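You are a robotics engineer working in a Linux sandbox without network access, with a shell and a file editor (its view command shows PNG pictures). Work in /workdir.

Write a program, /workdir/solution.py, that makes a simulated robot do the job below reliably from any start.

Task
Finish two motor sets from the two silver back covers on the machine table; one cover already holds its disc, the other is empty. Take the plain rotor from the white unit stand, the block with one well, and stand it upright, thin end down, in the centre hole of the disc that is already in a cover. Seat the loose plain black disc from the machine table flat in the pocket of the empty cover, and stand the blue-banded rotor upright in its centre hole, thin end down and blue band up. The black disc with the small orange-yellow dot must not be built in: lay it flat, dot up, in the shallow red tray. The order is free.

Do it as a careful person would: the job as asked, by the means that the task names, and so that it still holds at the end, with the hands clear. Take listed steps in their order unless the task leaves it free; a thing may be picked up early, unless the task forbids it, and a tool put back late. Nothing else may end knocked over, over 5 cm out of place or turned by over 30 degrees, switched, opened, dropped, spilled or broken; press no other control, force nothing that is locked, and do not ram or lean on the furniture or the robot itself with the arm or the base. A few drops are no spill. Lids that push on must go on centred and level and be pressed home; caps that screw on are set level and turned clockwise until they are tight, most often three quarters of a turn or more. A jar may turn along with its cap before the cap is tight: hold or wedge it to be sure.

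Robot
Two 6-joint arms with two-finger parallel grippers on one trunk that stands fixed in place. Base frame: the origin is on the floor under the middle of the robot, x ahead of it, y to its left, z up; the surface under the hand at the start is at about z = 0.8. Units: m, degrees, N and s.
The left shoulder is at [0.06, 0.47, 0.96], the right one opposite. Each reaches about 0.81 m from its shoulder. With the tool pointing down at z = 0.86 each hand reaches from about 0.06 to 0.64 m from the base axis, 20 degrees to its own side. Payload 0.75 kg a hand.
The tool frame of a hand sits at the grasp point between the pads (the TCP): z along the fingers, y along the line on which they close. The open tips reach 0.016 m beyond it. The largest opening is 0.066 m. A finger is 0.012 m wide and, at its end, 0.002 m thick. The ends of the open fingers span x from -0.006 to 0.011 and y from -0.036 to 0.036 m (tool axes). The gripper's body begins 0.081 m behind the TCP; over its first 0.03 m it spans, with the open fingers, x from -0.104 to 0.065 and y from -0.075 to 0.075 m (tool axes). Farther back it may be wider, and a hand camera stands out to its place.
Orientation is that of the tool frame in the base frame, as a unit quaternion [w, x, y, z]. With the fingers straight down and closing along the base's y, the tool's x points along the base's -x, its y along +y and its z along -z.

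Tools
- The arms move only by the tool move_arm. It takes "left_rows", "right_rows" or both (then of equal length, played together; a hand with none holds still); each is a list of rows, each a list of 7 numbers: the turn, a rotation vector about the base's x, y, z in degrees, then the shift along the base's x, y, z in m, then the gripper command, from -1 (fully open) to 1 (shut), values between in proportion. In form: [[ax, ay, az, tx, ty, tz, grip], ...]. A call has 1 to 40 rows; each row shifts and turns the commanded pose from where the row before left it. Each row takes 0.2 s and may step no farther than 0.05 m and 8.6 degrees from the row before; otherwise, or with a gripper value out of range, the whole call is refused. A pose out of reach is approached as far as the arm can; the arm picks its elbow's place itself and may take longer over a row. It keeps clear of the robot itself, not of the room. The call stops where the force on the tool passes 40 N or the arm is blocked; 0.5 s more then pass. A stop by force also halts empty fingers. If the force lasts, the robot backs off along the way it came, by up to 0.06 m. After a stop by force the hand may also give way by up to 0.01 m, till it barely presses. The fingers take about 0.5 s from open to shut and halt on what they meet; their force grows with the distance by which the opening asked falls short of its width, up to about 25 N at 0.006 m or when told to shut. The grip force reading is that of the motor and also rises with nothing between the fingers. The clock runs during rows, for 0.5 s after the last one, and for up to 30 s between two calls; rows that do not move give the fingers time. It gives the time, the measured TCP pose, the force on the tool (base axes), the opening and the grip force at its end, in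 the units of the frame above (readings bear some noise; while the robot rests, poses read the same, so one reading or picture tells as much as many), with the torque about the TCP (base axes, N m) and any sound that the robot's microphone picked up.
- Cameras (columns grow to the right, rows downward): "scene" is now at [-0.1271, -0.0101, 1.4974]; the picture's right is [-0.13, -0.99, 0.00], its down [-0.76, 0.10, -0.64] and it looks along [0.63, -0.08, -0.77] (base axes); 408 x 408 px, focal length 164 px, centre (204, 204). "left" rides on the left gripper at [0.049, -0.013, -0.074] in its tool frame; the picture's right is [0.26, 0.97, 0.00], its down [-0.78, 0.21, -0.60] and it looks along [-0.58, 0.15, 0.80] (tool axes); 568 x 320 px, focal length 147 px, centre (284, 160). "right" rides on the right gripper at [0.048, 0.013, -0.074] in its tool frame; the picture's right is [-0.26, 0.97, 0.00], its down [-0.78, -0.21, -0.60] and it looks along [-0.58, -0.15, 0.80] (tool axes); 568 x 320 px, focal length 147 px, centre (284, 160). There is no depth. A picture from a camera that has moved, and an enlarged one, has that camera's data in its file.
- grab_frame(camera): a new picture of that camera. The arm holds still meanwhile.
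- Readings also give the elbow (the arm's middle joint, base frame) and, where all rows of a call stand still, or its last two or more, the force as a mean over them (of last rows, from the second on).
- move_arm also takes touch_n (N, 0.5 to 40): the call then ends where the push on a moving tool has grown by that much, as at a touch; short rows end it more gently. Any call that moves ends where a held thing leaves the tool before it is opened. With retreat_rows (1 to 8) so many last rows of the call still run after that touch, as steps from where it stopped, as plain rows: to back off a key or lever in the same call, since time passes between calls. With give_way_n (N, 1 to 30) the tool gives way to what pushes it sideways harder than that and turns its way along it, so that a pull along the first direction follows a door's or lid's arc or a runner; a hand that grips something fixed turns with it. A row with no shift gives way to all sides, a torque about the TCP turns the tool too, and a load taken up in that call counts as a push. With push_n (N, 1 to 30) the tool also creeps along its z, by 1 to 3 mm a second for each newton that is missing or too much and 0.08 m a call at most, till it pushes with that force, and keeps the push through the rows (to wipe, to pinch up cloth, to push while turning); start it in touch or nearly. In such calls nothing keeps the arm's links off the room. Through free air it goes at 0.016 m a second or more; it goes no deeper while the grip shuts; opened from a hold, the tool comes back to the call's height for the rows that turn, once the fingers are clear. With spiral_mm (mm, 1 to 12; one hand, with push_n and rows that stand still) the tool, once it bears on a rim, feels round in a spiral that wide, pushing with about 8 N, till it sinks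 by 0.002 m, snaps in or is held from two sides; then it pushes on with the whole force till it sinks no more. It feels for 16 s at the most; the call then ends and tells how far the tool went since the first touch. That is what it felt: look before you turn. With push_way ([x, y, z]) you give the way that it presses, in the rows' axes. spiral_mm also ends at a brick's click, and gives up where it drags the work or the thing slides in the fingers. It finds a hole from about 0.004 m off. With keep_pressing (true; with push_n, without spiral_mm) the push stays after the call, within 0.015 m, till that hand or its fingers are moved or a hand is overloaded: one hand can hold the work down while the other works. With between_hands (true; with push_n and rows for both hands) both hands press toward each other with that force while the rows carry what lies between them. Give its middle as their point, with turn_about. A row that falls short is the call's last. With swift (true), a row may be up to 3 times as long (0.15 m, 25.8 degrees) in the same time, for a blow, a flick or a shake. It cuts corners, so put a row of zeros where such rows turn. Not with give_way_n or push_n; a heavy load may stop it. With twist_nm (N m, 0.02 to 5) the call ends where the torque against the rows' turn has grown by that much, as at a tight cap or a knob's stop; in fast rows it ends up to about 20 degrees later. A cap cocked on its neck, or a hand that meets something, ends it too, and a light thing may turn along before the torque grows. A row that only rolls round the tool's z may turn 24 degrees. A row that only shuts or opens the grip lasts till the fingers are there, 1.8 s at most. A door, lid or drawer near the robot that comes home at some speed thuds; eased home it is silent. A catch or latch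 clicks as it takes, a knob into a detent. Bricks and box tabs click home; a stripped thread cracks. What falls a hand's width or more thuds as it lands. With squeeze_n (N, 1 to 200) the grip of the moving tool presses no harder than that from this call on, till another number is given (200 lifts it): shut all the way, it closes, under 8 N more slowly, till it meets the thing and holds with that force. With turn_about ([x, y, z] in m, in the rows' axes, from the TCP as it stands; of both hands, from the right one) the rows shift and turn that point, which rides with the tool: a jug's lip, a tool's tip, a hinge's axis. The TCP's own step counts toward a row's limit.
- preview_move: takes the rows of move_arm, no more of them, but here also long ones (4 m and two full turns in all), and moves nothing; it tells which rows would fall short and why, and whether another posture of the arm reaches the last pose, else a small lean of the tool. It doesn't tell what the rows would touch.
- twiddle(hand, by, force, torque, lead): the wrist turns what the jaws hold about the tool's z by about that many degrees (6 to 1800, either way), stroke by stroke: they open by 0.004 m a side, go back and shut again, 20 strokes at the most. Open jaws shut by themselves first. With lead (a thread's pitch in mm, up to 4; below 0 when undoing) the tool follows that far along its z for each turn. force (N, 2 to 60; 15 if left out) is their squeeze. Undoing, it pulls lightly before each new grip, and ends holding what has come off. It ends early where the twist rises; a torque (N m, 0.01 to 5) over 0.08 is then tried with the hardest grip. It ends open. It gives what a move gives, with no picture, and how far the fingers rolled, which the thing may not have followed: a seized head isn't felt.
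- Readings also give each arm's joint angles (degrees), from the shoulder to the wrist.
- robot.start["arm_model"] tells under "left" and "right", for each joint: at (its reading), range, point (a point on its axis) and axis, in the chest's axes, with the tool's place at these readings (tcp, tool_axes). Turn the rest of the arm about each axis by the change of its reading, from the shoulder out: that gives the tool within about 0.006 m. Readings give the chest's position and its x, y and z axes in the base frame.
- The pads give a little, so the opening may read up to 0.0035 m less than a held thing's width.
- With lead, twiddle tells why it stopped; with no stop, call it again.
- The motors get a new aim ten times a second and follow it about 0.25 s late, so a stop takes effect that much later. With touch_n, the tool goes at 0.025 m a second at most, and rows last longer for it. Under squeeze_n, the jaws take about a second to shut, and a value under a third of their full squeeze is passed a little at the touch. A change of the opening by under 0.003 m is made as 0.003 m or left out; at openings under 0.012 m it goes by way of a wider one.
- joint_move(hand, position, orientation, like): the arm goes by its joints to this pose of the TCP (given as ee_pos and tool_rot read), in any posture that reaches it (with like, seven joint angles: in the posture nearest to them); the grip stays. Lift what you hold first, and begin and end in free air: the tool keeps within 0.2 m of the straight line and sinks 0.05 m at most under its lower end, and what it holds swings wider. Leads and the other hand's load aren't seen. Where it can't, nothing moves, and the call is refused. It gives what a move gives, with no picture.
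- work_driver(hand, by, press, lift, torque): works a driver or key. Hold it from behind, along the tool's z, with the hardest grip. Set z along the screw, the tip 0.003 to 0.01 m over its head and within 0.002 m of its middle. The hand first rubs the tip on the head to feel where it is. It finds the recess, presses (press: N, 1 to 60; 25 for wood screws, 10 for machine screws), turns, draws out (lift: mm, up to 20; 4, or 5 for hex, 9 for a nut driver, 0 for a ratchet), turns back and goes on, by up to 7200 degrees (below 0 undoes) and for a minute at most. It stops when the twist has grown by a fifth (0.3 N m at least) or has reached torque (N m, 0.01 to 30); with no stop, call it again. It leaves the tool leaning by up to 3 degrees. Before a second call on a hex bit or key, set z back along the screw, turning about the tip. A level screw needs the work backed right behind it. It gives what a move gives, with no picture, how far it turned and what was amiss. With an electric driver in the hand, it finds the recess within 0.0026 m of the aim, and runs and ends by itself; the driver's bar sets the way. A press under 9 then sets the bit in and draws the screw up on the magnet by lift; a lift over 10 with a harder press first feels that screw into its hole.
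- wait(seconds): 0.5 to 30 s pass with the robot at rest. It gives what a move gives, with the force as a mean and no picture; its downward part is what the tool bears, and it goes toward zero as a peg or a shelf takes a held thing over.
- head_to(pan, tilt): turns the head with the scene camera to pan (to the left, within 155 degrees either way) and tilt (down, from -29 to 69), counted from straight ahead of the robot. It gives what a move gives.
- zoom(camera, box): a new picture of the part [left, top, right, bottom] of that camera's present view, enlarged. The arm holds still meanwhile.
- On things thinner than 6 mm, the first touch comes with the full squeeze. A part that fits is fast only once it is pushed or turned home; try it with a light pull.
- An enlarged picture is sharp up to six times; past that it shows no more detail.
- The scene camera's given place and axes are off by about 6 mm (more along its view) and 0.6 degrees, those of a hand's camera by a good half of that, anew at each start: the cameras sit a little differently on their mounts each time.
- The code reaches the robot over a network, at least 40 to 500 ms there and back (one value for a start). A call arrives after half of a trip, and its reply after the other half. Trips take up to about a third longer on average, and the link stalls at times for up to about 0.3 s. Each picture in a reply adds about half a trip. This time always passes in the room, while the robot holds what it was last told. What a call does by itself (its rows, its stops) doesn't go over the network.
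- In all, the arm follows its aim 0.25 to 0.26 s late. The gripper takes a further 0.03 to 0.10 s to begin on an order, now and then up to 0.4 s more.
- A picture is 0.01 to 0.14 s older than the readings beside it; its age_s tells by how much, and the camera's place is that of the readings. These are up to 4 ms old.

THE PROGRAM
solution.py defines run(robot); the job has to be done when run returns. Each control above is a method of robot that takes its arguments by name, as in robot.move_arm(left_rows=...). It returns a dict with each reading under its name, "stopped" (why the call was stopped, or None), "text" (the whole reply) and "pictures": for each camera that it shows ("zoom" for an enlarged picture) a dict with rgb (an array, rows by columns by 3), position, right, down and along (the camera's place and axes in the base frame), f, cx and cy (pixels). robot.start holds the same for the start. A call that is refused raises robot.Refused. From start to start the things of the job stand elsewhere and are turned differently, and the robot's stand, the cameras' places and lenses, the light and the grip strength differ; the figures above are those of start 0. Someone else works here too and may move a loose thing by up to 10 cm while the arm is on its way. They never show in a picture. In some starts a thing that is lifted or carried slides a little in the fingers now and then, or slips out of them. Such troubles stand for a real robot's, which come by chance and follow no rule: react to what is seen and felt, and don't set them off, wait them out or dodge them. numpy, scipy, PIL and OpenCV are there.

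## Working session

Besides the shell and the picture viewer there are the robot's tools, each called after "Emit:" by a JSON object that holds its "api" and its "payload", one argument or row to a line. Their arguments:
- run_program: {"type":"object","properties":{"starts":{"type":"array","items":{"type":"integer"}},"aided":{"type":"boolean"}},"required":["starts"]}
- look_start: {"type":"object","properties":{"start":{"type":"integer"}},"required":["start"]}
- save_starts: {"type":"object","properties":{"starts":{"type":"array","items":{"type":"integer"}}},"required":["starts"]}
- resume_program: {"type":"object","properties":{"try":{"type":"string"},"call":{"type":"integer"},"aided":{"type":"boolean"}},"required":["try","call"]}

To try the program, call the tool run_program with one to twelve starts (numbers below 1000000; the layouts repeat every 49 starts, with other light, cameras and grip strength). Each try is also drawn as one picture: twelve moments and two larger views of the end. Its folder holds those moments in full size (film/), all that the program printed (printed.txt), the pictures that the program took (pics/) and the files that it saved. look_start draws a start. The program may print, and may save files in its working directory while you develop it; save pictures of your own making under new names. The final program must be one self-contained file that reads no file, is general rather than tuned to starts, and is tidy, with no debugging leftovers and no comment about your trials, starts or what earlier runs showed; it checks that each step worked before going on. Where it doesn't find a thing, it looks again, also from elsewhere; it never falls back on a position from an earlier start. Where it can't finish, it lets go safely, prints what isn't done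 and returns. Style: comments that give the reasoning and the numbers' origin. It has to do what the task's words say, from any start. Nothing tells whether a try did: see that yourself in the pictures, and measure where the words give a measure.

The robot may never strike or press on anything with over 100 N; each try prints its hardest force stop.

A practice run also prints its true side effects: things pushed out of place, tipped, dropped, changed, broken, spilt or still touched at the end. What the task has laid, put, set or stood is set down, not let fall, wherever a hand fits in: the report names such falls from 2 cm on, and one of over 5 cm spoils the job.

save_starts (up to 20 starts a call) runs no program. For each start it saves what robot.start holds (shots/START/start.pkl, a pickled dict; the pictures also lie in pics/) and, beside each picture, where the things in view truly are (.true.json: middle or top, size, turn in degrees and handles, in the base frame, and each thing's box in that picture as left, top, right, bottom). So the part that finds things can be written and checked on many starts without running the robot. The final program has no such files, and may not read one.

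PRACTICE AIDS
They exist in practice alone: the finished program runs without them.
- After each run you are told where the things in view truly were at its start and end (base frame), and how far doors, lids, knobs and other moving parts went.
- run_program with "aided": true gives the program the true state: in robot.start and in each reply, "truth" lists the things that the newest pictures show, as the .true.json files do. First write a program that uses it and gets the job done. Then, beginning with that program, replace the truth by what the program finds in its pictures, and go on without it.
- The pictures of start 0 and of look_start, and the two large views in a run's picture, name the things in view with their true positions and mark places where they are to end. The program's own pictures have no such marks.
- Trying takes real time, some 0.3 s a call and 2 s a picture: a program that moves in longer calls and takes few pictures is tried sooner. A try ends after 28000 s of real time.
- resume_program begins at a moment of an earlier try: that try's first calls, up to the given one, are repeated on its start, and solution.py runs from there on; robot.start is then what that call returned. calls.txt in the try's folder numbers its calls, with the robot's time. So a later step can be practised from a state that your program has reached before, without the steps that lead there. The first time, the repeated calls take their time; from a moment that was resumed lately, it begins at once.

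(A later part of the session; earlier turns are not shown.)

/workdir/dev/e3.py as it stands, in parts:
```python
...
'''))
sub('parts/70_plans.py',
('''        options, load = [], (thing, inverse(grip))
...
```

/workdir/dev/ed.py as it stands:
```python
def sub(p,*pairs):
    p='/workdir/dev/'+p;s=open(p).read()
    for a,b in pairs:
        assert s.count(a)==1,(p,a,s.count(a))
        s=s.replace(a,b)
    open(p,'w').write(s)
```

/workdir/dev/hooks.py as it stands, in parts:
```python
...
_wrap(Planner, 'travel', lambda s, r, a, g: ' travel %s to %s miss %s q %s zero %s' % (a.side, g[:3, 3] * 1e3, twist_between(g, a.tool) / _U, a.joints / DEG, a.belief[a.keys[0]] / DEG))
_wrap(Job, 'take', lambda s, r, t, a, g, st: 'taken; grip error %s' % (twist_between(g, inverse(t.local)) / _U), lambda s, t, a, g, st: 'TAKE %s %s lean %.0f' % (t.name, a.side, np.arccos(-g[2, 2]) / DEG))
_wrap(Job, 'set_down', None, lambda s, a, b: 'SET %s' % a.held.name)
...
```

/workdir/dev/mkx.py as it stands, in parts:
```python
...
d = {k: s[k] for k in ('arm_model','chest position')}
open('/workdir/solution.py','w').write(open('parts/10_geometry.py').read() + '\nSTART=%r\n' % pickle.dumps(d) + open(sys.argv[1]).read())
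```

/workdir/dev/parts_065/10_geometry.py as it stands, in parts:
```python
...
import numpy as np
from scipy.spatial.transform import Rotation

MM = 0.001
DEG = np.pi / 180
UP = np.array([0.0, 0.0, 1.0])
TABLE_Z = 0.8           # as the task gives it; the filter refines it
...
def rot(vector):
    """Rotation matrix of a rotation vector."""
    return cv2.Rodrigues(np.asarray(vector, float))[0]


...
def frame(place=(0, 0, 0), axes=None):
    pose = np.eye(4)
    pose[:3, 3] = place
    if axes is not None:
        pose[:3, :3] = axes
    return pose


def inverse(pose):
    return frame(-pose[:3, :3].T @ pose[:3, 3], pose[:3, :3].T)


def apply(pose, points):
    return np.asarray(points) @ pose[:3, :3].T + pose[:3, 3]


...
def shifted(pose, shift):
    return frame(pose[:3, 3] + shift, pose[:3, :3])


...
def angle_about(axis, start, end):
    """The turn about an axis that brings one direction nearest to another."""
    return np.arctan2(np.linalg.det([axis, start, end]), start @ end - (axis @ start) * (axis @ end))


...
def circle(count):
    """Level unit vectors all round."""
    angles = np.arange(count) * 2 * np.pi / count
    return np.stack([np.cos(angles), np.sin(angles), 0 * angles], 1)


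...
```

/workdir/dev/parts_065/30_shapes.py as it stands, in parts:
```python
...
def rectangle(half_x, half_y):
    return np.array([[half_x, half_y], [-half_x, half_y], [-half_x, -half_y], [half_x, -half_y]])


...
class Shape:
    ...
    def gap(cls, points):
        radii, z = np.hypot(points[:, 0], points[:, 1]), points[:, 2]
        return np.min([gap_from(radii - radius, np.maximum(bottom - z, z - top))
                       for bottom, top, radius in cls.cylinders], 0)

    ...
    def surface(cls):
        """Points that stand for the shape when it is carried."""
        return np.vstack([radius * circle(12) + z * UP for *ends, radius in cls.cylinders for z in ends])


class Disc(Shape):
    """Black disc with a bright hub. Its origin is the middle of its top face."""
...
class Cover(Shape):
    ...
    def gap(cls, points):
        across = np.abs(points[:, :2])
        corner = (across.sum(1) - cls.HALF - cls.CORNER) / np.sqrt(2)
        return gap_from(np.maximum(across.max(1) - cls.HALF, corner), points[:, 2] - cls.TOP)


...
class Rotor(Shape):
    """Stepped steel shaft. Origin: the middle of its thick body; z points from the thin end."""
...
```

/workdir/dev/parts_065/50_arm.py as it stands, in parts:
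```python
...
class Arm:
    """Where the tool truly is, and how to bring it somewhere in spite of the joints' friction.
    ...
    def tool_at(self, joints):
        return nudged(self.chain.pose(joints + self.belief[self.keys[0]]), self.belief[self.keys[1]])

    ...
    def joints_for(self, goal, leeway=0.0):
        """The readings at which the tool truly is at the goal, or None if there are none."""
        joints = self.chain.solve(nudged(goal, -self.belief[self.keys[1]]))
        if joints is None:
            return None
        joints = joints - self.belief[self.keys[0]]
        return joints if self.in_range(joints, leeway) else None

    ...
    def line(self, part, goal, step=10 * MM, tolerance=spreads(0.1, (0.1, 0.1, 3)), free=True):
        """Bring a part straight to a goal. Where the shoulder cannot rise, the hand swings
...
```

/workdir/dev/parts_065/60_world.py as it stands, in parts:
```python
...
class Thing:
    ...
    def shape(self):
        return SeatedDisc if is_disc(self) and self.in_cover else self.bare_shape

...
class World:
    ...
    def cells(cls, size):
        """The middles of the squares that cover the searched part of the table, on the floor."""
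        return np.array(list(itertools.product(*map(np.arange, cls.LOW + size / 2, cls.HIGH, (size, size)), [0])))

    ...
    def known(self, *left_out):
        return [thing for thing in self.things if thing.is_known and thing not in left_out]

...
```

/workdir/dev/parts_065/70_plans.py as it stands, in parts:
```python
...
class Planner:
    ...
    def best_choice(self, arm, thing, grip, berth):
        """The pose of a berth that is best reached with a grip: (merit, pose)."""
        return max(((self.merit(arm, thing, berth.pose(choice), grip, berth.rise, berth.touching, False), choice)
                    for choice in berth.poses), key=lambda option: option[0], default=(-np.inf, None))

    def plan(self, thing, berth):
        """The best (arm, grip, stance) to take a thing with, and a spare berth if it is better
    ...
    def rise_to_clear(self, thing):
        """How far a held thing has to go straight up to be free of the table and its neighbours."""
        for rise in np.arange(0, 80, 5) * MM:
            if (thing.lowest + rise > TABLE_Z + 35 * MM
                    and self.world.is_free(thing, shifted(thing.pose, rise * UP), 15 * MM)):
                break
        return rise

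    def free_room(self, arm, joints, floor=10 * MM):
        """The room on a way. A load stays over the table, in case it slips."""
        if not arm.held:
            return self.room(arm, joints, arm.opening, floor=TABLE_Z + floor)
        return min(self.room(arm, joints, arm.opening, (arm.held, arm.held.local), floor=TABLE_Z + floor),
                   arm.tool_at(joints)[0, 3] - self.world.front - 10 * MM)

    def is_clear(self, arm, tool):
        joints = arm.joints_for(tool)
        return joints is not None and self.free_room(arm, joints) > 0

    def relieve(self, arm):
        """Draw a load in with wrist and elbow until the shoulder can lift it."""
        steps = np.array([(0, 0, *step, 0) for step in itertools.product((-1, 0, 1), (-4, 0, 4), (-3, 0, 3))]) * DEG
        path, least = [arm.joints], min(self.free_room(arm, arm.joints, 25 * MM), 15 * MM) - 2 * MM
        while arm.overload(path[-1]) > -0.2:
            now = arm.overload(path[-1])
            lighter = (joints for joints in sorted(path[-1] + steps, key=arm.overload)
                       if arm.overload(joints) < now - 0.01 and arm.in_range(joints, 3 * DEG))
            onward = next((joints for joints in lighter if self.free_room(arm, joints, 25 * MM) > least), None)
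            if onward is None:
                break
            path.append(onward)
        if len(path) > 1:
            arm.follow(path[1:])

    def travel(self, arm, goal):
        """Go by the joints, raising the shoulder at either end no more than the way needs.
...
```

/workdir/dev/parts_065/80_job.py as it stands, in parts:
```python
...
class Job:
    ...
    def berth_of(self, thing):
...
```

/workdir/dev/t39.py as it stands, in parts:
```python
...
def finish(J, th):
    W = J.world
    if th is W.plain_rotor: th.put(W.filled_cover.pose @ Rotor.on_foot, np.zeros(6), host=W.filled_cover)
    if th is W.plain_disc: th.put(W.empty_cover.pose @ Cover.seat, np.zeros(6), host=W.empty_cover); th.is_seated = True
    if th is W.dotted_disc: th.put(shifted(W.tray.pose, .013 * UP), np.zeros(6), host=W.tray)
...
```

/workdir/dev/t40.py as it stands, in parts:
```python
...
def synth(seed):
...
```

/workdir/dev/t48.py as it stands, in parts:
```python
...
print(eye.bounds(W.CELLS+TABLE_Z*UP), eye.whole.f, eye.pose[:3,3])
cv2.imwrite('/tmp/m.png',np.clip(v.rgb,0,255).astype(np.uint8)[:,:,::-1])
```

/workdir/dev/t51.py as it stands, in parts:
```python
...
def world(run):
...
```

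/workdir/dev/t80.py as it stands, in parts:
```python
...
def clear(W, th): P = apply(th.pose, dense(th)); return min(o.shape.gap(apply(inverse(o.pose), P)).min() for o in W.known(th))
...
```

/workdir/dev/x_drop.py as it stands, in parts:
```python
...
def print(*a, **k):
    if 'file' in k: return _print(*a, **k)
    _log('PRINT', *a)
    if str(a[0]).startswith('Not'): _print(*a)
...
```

```bash
cd /workdir/dev; cat t39.py | head -30; python3 - <<'E'
from ed import sub
sub('parts/10_geometry.py',
('''from scipy.spatial.transform import Rotation
''','''from scipy.sparse.csgraph import dijkstra
from scipy.spatial.transform import Rotation
'''))
sub('parts/70_plans.py',
('''    def relieve(self, arm):
''','''    def bare_route(self, disc, goal):
        """Places up to 7 cm apart that lead a disc to a goal over as much bare table as may be.
        If it slips there, it lands flat; off a thing's edge it would tumble."""
        places = np.vstack([disc.place, goal, self.world.cells(0.025)]) * [1, 1, 0] + (TABLE_Z + 20 * MM) * UP
        gaps = np.min([places[:, 0] - self.world.front, *(other.shape.gap(apply(inverse(other.pose), places))
                                                          for other in self.world.known(disc))], 0)
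        tolls = 1 + np.maximum(0, Disc.RADIUS + 15 * MM - gaps) / (5 * MM)
        apart = np.linalg.norm(places[:, None] - places, axis=2)
        onward = dijkstra((apart < 0.07) * (apart + 5 * MM) * (tolls[:, None] + tolls), indices=1, return_predecessors=True)[1]
        route = [onward[0]]
        while route[-1] > 1:
            route.append(onward[route[-1]])
        return places[route[:-1]] * [1, 1, 0]

    def low_way(self, arm, goal):
        """The tool poses in which a hand passes those places, with the disc just clear of all."""
        disc, turn = arm.held, angle_about(UP, arm.tool[:3, 1], goal[:3, 1])
        places = self.bare_route(disc, (goal @ disc.local)[:3, 3])
        grip = frame(axes=disc.pose[:3, :3]) @ inverse(disc.local)
        for number, place in enumerate(places, 1):
            tool = frame(place, rot(turn * number / (len(places) + 1) * UP)) @ grip
            for height in np.arange(45, 80, 10) * MM:
                if self.is_clear(arm, shifted(tool, (TABLE_Z + height) * UP), 20 * MM):
                    yield shifted(tool, (TABLE_Z + height) * UP)
                    break

    def relieve(self, arm):
'''),
('''    def is_clear(self, arm, tool):
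        joints = arm.joints_for(tool)
        return joints is not None and self.free_room(arm, joints) > 0
''','''    def is_clear(self, arm, tool, least=0.0):
        joints = arm.joints_for(tool)
        return joints is not None and self.free_room(arm, joints) > least
'''))
E
cat > t97.py <<'E'
from t40 import *
import time
np.set_printoptions(precision=0,suppress=True,linewidth=200)
ims=[]
def px(p): return int((0.35-p[1])*600), int((0.85-p[0])*600)
for s in range(int(sys.argv[1]),int(sys.argv[2])):
    J, rng, off, put = synth(s); W = J.world; P = J.planner; W.stand.bare_shape = Stand
    finish(J, W.plain_rotor); im=np.full((380,480,3),255,np.uint8); rec=[]
    def follow(self, path, free=True): rec.extend(path); self.joints=np.array(path[-1])
    Arm.follow=follow
    cv2.line(im,px((W.front,1)),px((W.front,-1)),(0,0,0)); cv2.rectangle(im,px(off+(.54,-.1,0)),px(off+(.65,.12,0)),(0,160,0)); cv2.rectangle(im,px(off+(.31,-.52,0)),px(off+(.51,-.38,0)),(0,160,0))
    for th in W.stand,W.tray,W.filled_cover,W.empty_cover: cv2.polylines(im,[np.array([px(p) for p in apply(th.pose,th.shape.rim[:,:3])])],True,(0,0,0))
    for p in apply(W.blue_rotor.pose,Rotor.surface()): cv2.circle(im,px(p),1,(200,0,0))
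    for th in W.plain_disc, W.dotted_disc:
        berth=J.berth_of(th); (arm,grip,stance),spare=P.plan(th,berth); berth=spare or berth
        pose=shifted(th.pose@stance,P.rise_to_clear(th)*UP); arm.joints=arm.joints_for(pose@grip); arm.opening=.059; th.put(pose,np.zeros(6),arm); arm.held=th
        m,choice=P.best_choice(arm,th,grip,berth); goal=berth.pose(choice,berth.rise)@grip; rec.clear(); t=time.process_time()
        n=len(P.bare_route(th,(goal@th.local)[:3,3])); way=list(P.low_way(arm,goal))
        for tool in [*way,goal]: P.travel(arm,tool); cv2.circle(im,px((tool@th.local)[:3,3]),18,(200,200,200))
        Q=np.array([(arm.tool_at(q)@th.local)[:3,3] for q in rec]); h=(Q[:,2]-TABLE_Z-Disc.THICKNESS)/MM
        for p,z in zip(Q,h): cv2.circle(im,px(p),2,(0,int(np.clip(255-4*(z-35),0,255)),int(np.clip(4*(z-35),0,255))),-1)
        print(s,th.name,arm.side,'lean %.0f'%(np.arccos(-grip[2,2])/DEG),'spare' if spare else '','vias %d/%d rows %d'%(len(way),n,len(rec)),'t %.1f'%(time.process_time()-t),'h',h[::max(1,len(h)//14)],'roll',np.ptp(np.array(rec)[:,3])//DEG,flush=True)
        arm.held=None; th.holder=None; finish(J,th)
    ims.append(im)
while len(ims)%4: ims.append(ims[0]*0)
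cv2.imwrite('/tmp/m.png',np.vstack([np.hstack(ims[k:k+4]) for k in range(0,len(ims),4)]))
E
OMP_NUM_THREADS=1 python3 t97.py 0 12
```

```text
# plans on the true layouts
from t25 import *
import json
def world_of(s):
    st = pickle.load(open(f'../shots/{s}/start.pkl','rb')); J = Job(type('R', (), dict(start=st, Refused=Exception))); W = J.world
    T = json.load(open(glob.glob(f'../shots/{s}/**/*scene*.true.json', recursive=True)[0])); T = T if isinstance(T, list) else T['things']
    by = lambda n: [t for t in T if t['name'] == n]
    blue = by('blue banded rotor'); covers = sorted(by('back cover'), key=lambda t: -t['centre'][1]); discs = sorted(by('inertia disc'), key=lambda t: -t['centre'][2])
    if not (blue and len(covers) == 2 and len(discs) == 2 and by('test disc') and by('red reject tray')): return None
    off = np.array([blue[0]['centre'][0] - .455, blue[0]['centre'][1] + .253, 0])
    def put(th, c, yaw=0): th.put(frame((c[0], c[1], 0), rot(yaw * DEG * UP)) @ th.family.resting, np.zeros(6))
    put(W.stand, off + (.477, .065, 0)); put(W.tray, by('red reject tray')[0]['top'], by('red reject tray')[0]['yaw'])
    put(W.filled_cover, covers[0]['centre'], covers[0]['yaw']); put(W.empty_cover, covers[1]['centre'], covers[1]['yaw'])
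    put(W.plain_disc, discs[1]['centre']); put(W.dotted_disc, by('test disc')[0]['centre']); put(W.blue_rotor, off + (.442, -.253, 0))
    W.built_in_disc.put(W.filled_cover.pose @ Cover.seat, np.zeros(6), host=W.filled_cover); W.plain_rotor.put(W.stand.pose @ Stand.seat, np.zeros(6))
    return J
def finish(J, th):
    W = J.world
    if th is W.plain_rotor: th.put(W.filled_cover.pose @ Rotor.on_foot, np.zeros(6), host=W.filled_cover)
    if th is W.plain_disc: th.put(W.empty_cover.pose @ Cover.seat, np.zeros(6), host=W.empty_cover); th.is_seated = True
    if th is W.dotted_disc: th.put(shifted(W.tray.pose, .013 * UP), np.zeros(6), host=W.tray)
def describe(J, th):
    P = J.planner; t = time.process_time(); berth = J.berth_of(th); plan = P.plan(th, berth)
    if not plan: return 'NONE %.0fs' % (time.process_time() - t)
    (arm, grip, stance), spare = plan
    tk = P.best_stance(arm, th, th.pose, grip)[0]; se, ch = P.best_choice(arm, th, grip, spare or berth); ov = lambda p: arm.overload(arm.joints_for(p @ grip), th)
    return '%s%d %.0f/%.0f' % (arm.side[0], np.arccos(-grip[2, 2]) / DEG + .5, tk, se) + (' ov %.1f/%.1f' % (ov(th.pose @ stance), ov((spare or berth).pose(ch))) if th.family is Rotor else '') + (' d%s' % (P.way_in(arm, th, th.pose, grip)[1][:2] * 1e3).round() if is_lying(th, th.pose) else '') + (' VIA %s %.0fs' % (spare.poses[0][:2, 2:].T.ravel(), time.process_time() - t) if spare else '')
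if __name__ == '__main__':
  for s in range(int(sys.argv[1]), 40, 2):
    J = world_of(s)
0 plain disc right lean 15  vias 2/2 rows 19 t 0.6 h [41. 42. 44. 45. 46. 46. 46. 46. 47. 48. 49. 51. 52. 52. 53. 54. 55. 56. 57.] roll 3.0
0 dotted disc right lean 25  vias 12/12 rows 59 t 2.3 h [38. 36. 36. 44. 36. 54. 42. 46. 46. 36. 36. 57. 56. 58. 40.] roll 5.0
1 plain disc right lean 5  vias 2/2 rows 18 t 0.6 h [39. 38. 37. 36. 52. 50. 48. 46. 47. 49. 50. 51. 52. 53. 54. 55. 56. 56.] roll 0.0
1 dotted disc right lean 25  vias 8/11 rows 52 t 1.8 h [ 38.  77. 116. 111. 104.  69.  36.  36.  43.  67.  56.  56.  56.  59.  67.  46.  48.  49.] roll 4.0
2 plain disc right lean 5  vias 4/4 rows 26 t 0.9 h [38. 36. 36. 36. 36. 36. 36. 36. 36. 36. 53. 51. 50. 49. 48. 46. 47. 48. 50. 51. 52. 53. 54. 55. 56. 56.] roll 0.0
2 dotted disc right lean 25  vias 9/9 rows 43 t 1.8 h [39. 36. 41. 36. 36. 54. 47. 39. 56. 56. 56. 51. 41. 39. 49.] roll 26.0
3 plain disc right lean 5  vias 2/2 rows 14 t 0.6 h [39. 37. 36. 52. 50. 48. 46. 48. 49. 51. 52. 54. 55. 56.] roll 0.0
3 dotted disc right lean 15  vias 7/9 rows 47 t 1.7 h [ 39.  55. 114. 110. 104.  97.  89.  80.  36.  36.  47.  57.  56.  60.  57.  48.] roll 1.0
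4 plain disc right lean 15  vias 3/3 rows 21 t 0.8 h [39. 37. 36. 36. 36. 45. 55. 52. 49. 46. 47. 48. 49. 50. 51. 52. 53. 54. 55. 56. 56.] roll 1.0
4 dotted disc right lean 35  vias 4/10 rows 78 t 1.4 h [ 42.  40.  37.  87. 100.  93.  69.  40.  41.  37.  44.  72.  69.  41.  50.  48.] roll 40.0
5 plain disc right lean 15  vias 3/3 rows 22 t 0.8 h [39. 37. 36. 36. 36. 36. 36. 53. 52. 51. 49. 48. 46. 47. 49. 50. 51. 52. 53. 54. 55. 56.] roll 10.0
5 dotted disc right lean 35  vias 12/12 rows 79 t 2.4 h [40. 38. 36. 37. 37. 50. 36. 46. 44. 36. 40. 49. 56. 57. 61. 72.] roll 57.0
6 plain disc right lean 15  vias 3/3 rows 19 t 0.8 h [39. 39. 38. 37. 36. 36. 36. 36. 36. 36. 45. 55. 52. 49. 46. 49. 51. 54. 56.] roll 7.0
6 dotted disc right lean 25  vias 11/11 rows 56 t 2.1 h [40. 38. 36. 36. 36. 36. 50. 46. 52. 51. 36. 56. 56. 36.] roll 4.0
7 plain disc right lean 15  vias 4/4 rows 25 t 0.9 h [39. 38. 37. 36. 36. 36. 36. 54. 50. 47. 44. 40. 36. 45. 55. 52. 49. 46. 48. 49. 51. 52. 54. 55. 57.] roll 11.0
7 dotted disc right lean 45  vias 9/9 rows 58 t 1.8 h [40. 39. 36. 36. 45. 53. 54. 36. 36. 38. 57. 56. 56. 65. 61.] roll 22.0
8 plain disc right lean 5  vias 3/3 rows 23 t 0.8 h [40. 39. 39. 38. 37. 36. 39. 43. 46. 63. 60. 57. 53. 50. 46. 47. 49. 50. 52. 53. 54. 55. 56.] roll 0.0
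8 dotted disc right lean 35  vias 9/12 rows 76 t 1.8 h [40. 36. 36. 37. 61. 71. 68. 65. 66. 46. 38. 56. 56. 56. 67. 49.] roll 78.0
9 plain disc right lean 15  vias 3/3 rows 25 t 0.8 h [40. 39. 39. 38. 37. 36. 54. 52. 50. 48. 46. 46. 46. 46. 47. 48. 49. 50. 51. 52. 53. 54. 55. 56. 56.] roll 14.0
9 dotted disc right lean 15  vias 7/7 rows 43 t 1.5 h [39. 36. 49. 50. 56. 46. 55. 53. 50. 46. 62. 56. 58. 39. 49.] roll 2.0
10 plain disc right lean 15  vias 2/2 rows 13 t 0.6 h [39. 37. 36. 46. 55. 52. 49. 46. 48. 50. 52. 54. 57.] roll 1.0
10 dotted disc right lean 35  vias 8/10 rows 62 t 1.8 h [ 39.  37.  36.  80. 115.  95.  36.  52.  36.  42.  58.  56.  56.  56.  46.  48.] roll 16.0
11 plain disc right lean 5  vias 2/2 rows 15 t 0.6 h [39. 37. 36. 52. 50. 48. 46. 47. 49. 50. 52. 53. 54. 55. 56.] roll 0.0
11 dotted disc right lean 15  vias 11/11 rows 58 t 2.1 h [39. 37. 53. 36. 51. 49. 40. 36. 36. 36. 39. 44. 67. 56. 53.] roll 4.0
```

View /tmp/m.png

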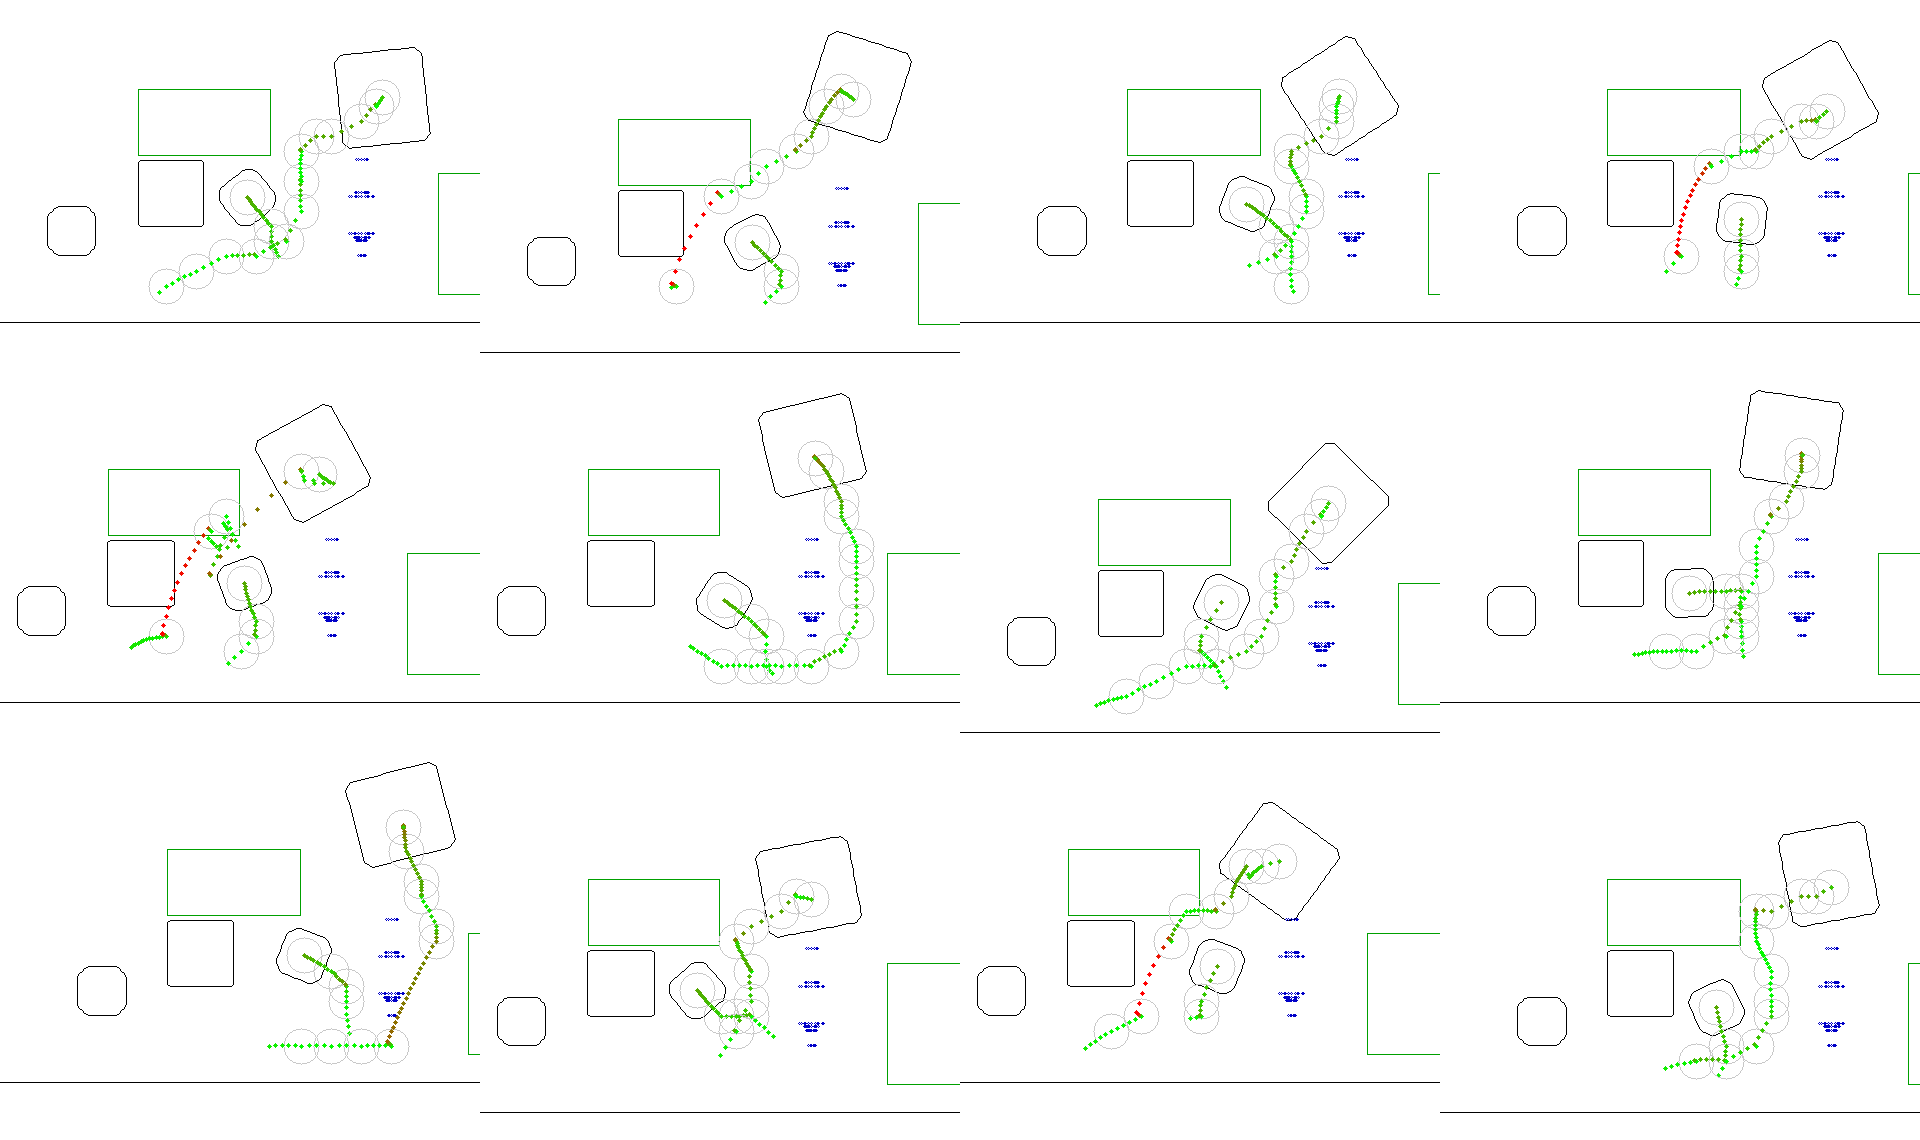

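```bash
cd /workdir/dev; wc -l parts/*.py; diff -r parts_065 parts
```

```text
   201 parts/10_geometry.py
   135 parts/20_pictures.py
   327 parts/30_shapes.py
   157 parts/40_belief.py
   257 parts/50_arm.py
   505 parts/60_world.py
   391 parts/70_plans.py
   470 parts/80_job.py
  2443 total
diff -r parts_065/10_geometry.py parts/10_geometry.py
24a25
> from scipy.sparse.csgraph import dijkstra
diff -r parts_065/70_plans.py parts/70_plans.py
312c312
<     def is_clear(self, arm, tool):
---
>     def is_clear(self, arm, tool, least=0.0):
314c314,340
<         return joints is not None and self.free_room(arm, joints) > 0
---
>         return joints is not None and self.free_room(arm, joints) > least
> 
>     def bare_route(self, disc, goal):
>         """Places up to 7 cm apart that lead a disc to a goal over as much bare table as may be.
>         If it slips there, it lands flat; off a thing's edge it would tumble."""
>         places = np.vstack([disc.place, goal, self.world.cells(0.025)]) * [1, 1, 0] + (TABLE_Z + 20 * MM) * UP
>         gaps = np.min([places[:, 0] - self.world.front, *(other.shape.gap(apply(inverse(other.pose), places))
>                                                           for other in self.world.known(disc))], 0)
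>         tolls = 1 + np.maximum(0, Disc.RADIUS + 15 * MM - gaps) / (5 * MM)
>         apart = np.linalg.norm(places[:, None] - places, axis=2)
>         onward = dijkstra((apart < 0.07) * (apart + 5 * MM) * (tolls[:, None] + tolls), indices=1, return_predecessors=True)[1]
>         route = [onward[0]]
>         while route[-1] > 1:
>             route.append(onward[route[-1]])
>         return places[route[:-1]] * [1, 1, 0]
> 
>     def low_way(self, arm, goal):
>         """The tool poses in which a hand passes those places, with the disc just clear of all."""
>         disc, turn = arm.held, angle_about(UP, arm.tool[:3, 1], goal[:3, 1])
>         places = self.bare_route(disc, (goal @ disc.local)[:3, 3])
>         grip = frame(axes=disc.pose[:3, :3]) @ inverse(disc.local)
>         for number, place in enumerate(places, 1):
>             tool = frame(place, rot(turn * number / (len(places) + 1) * UP)) @ grip
>             for height in np.arange(45, 80, 10) * MM:
>                 if self.is_clear(arm, shifted(tool, (TABLE_Z + height) * UP), 20 * MM):
>                     yield shifted(tool, (TABLE_Z + height) * UP)
>                     break
```

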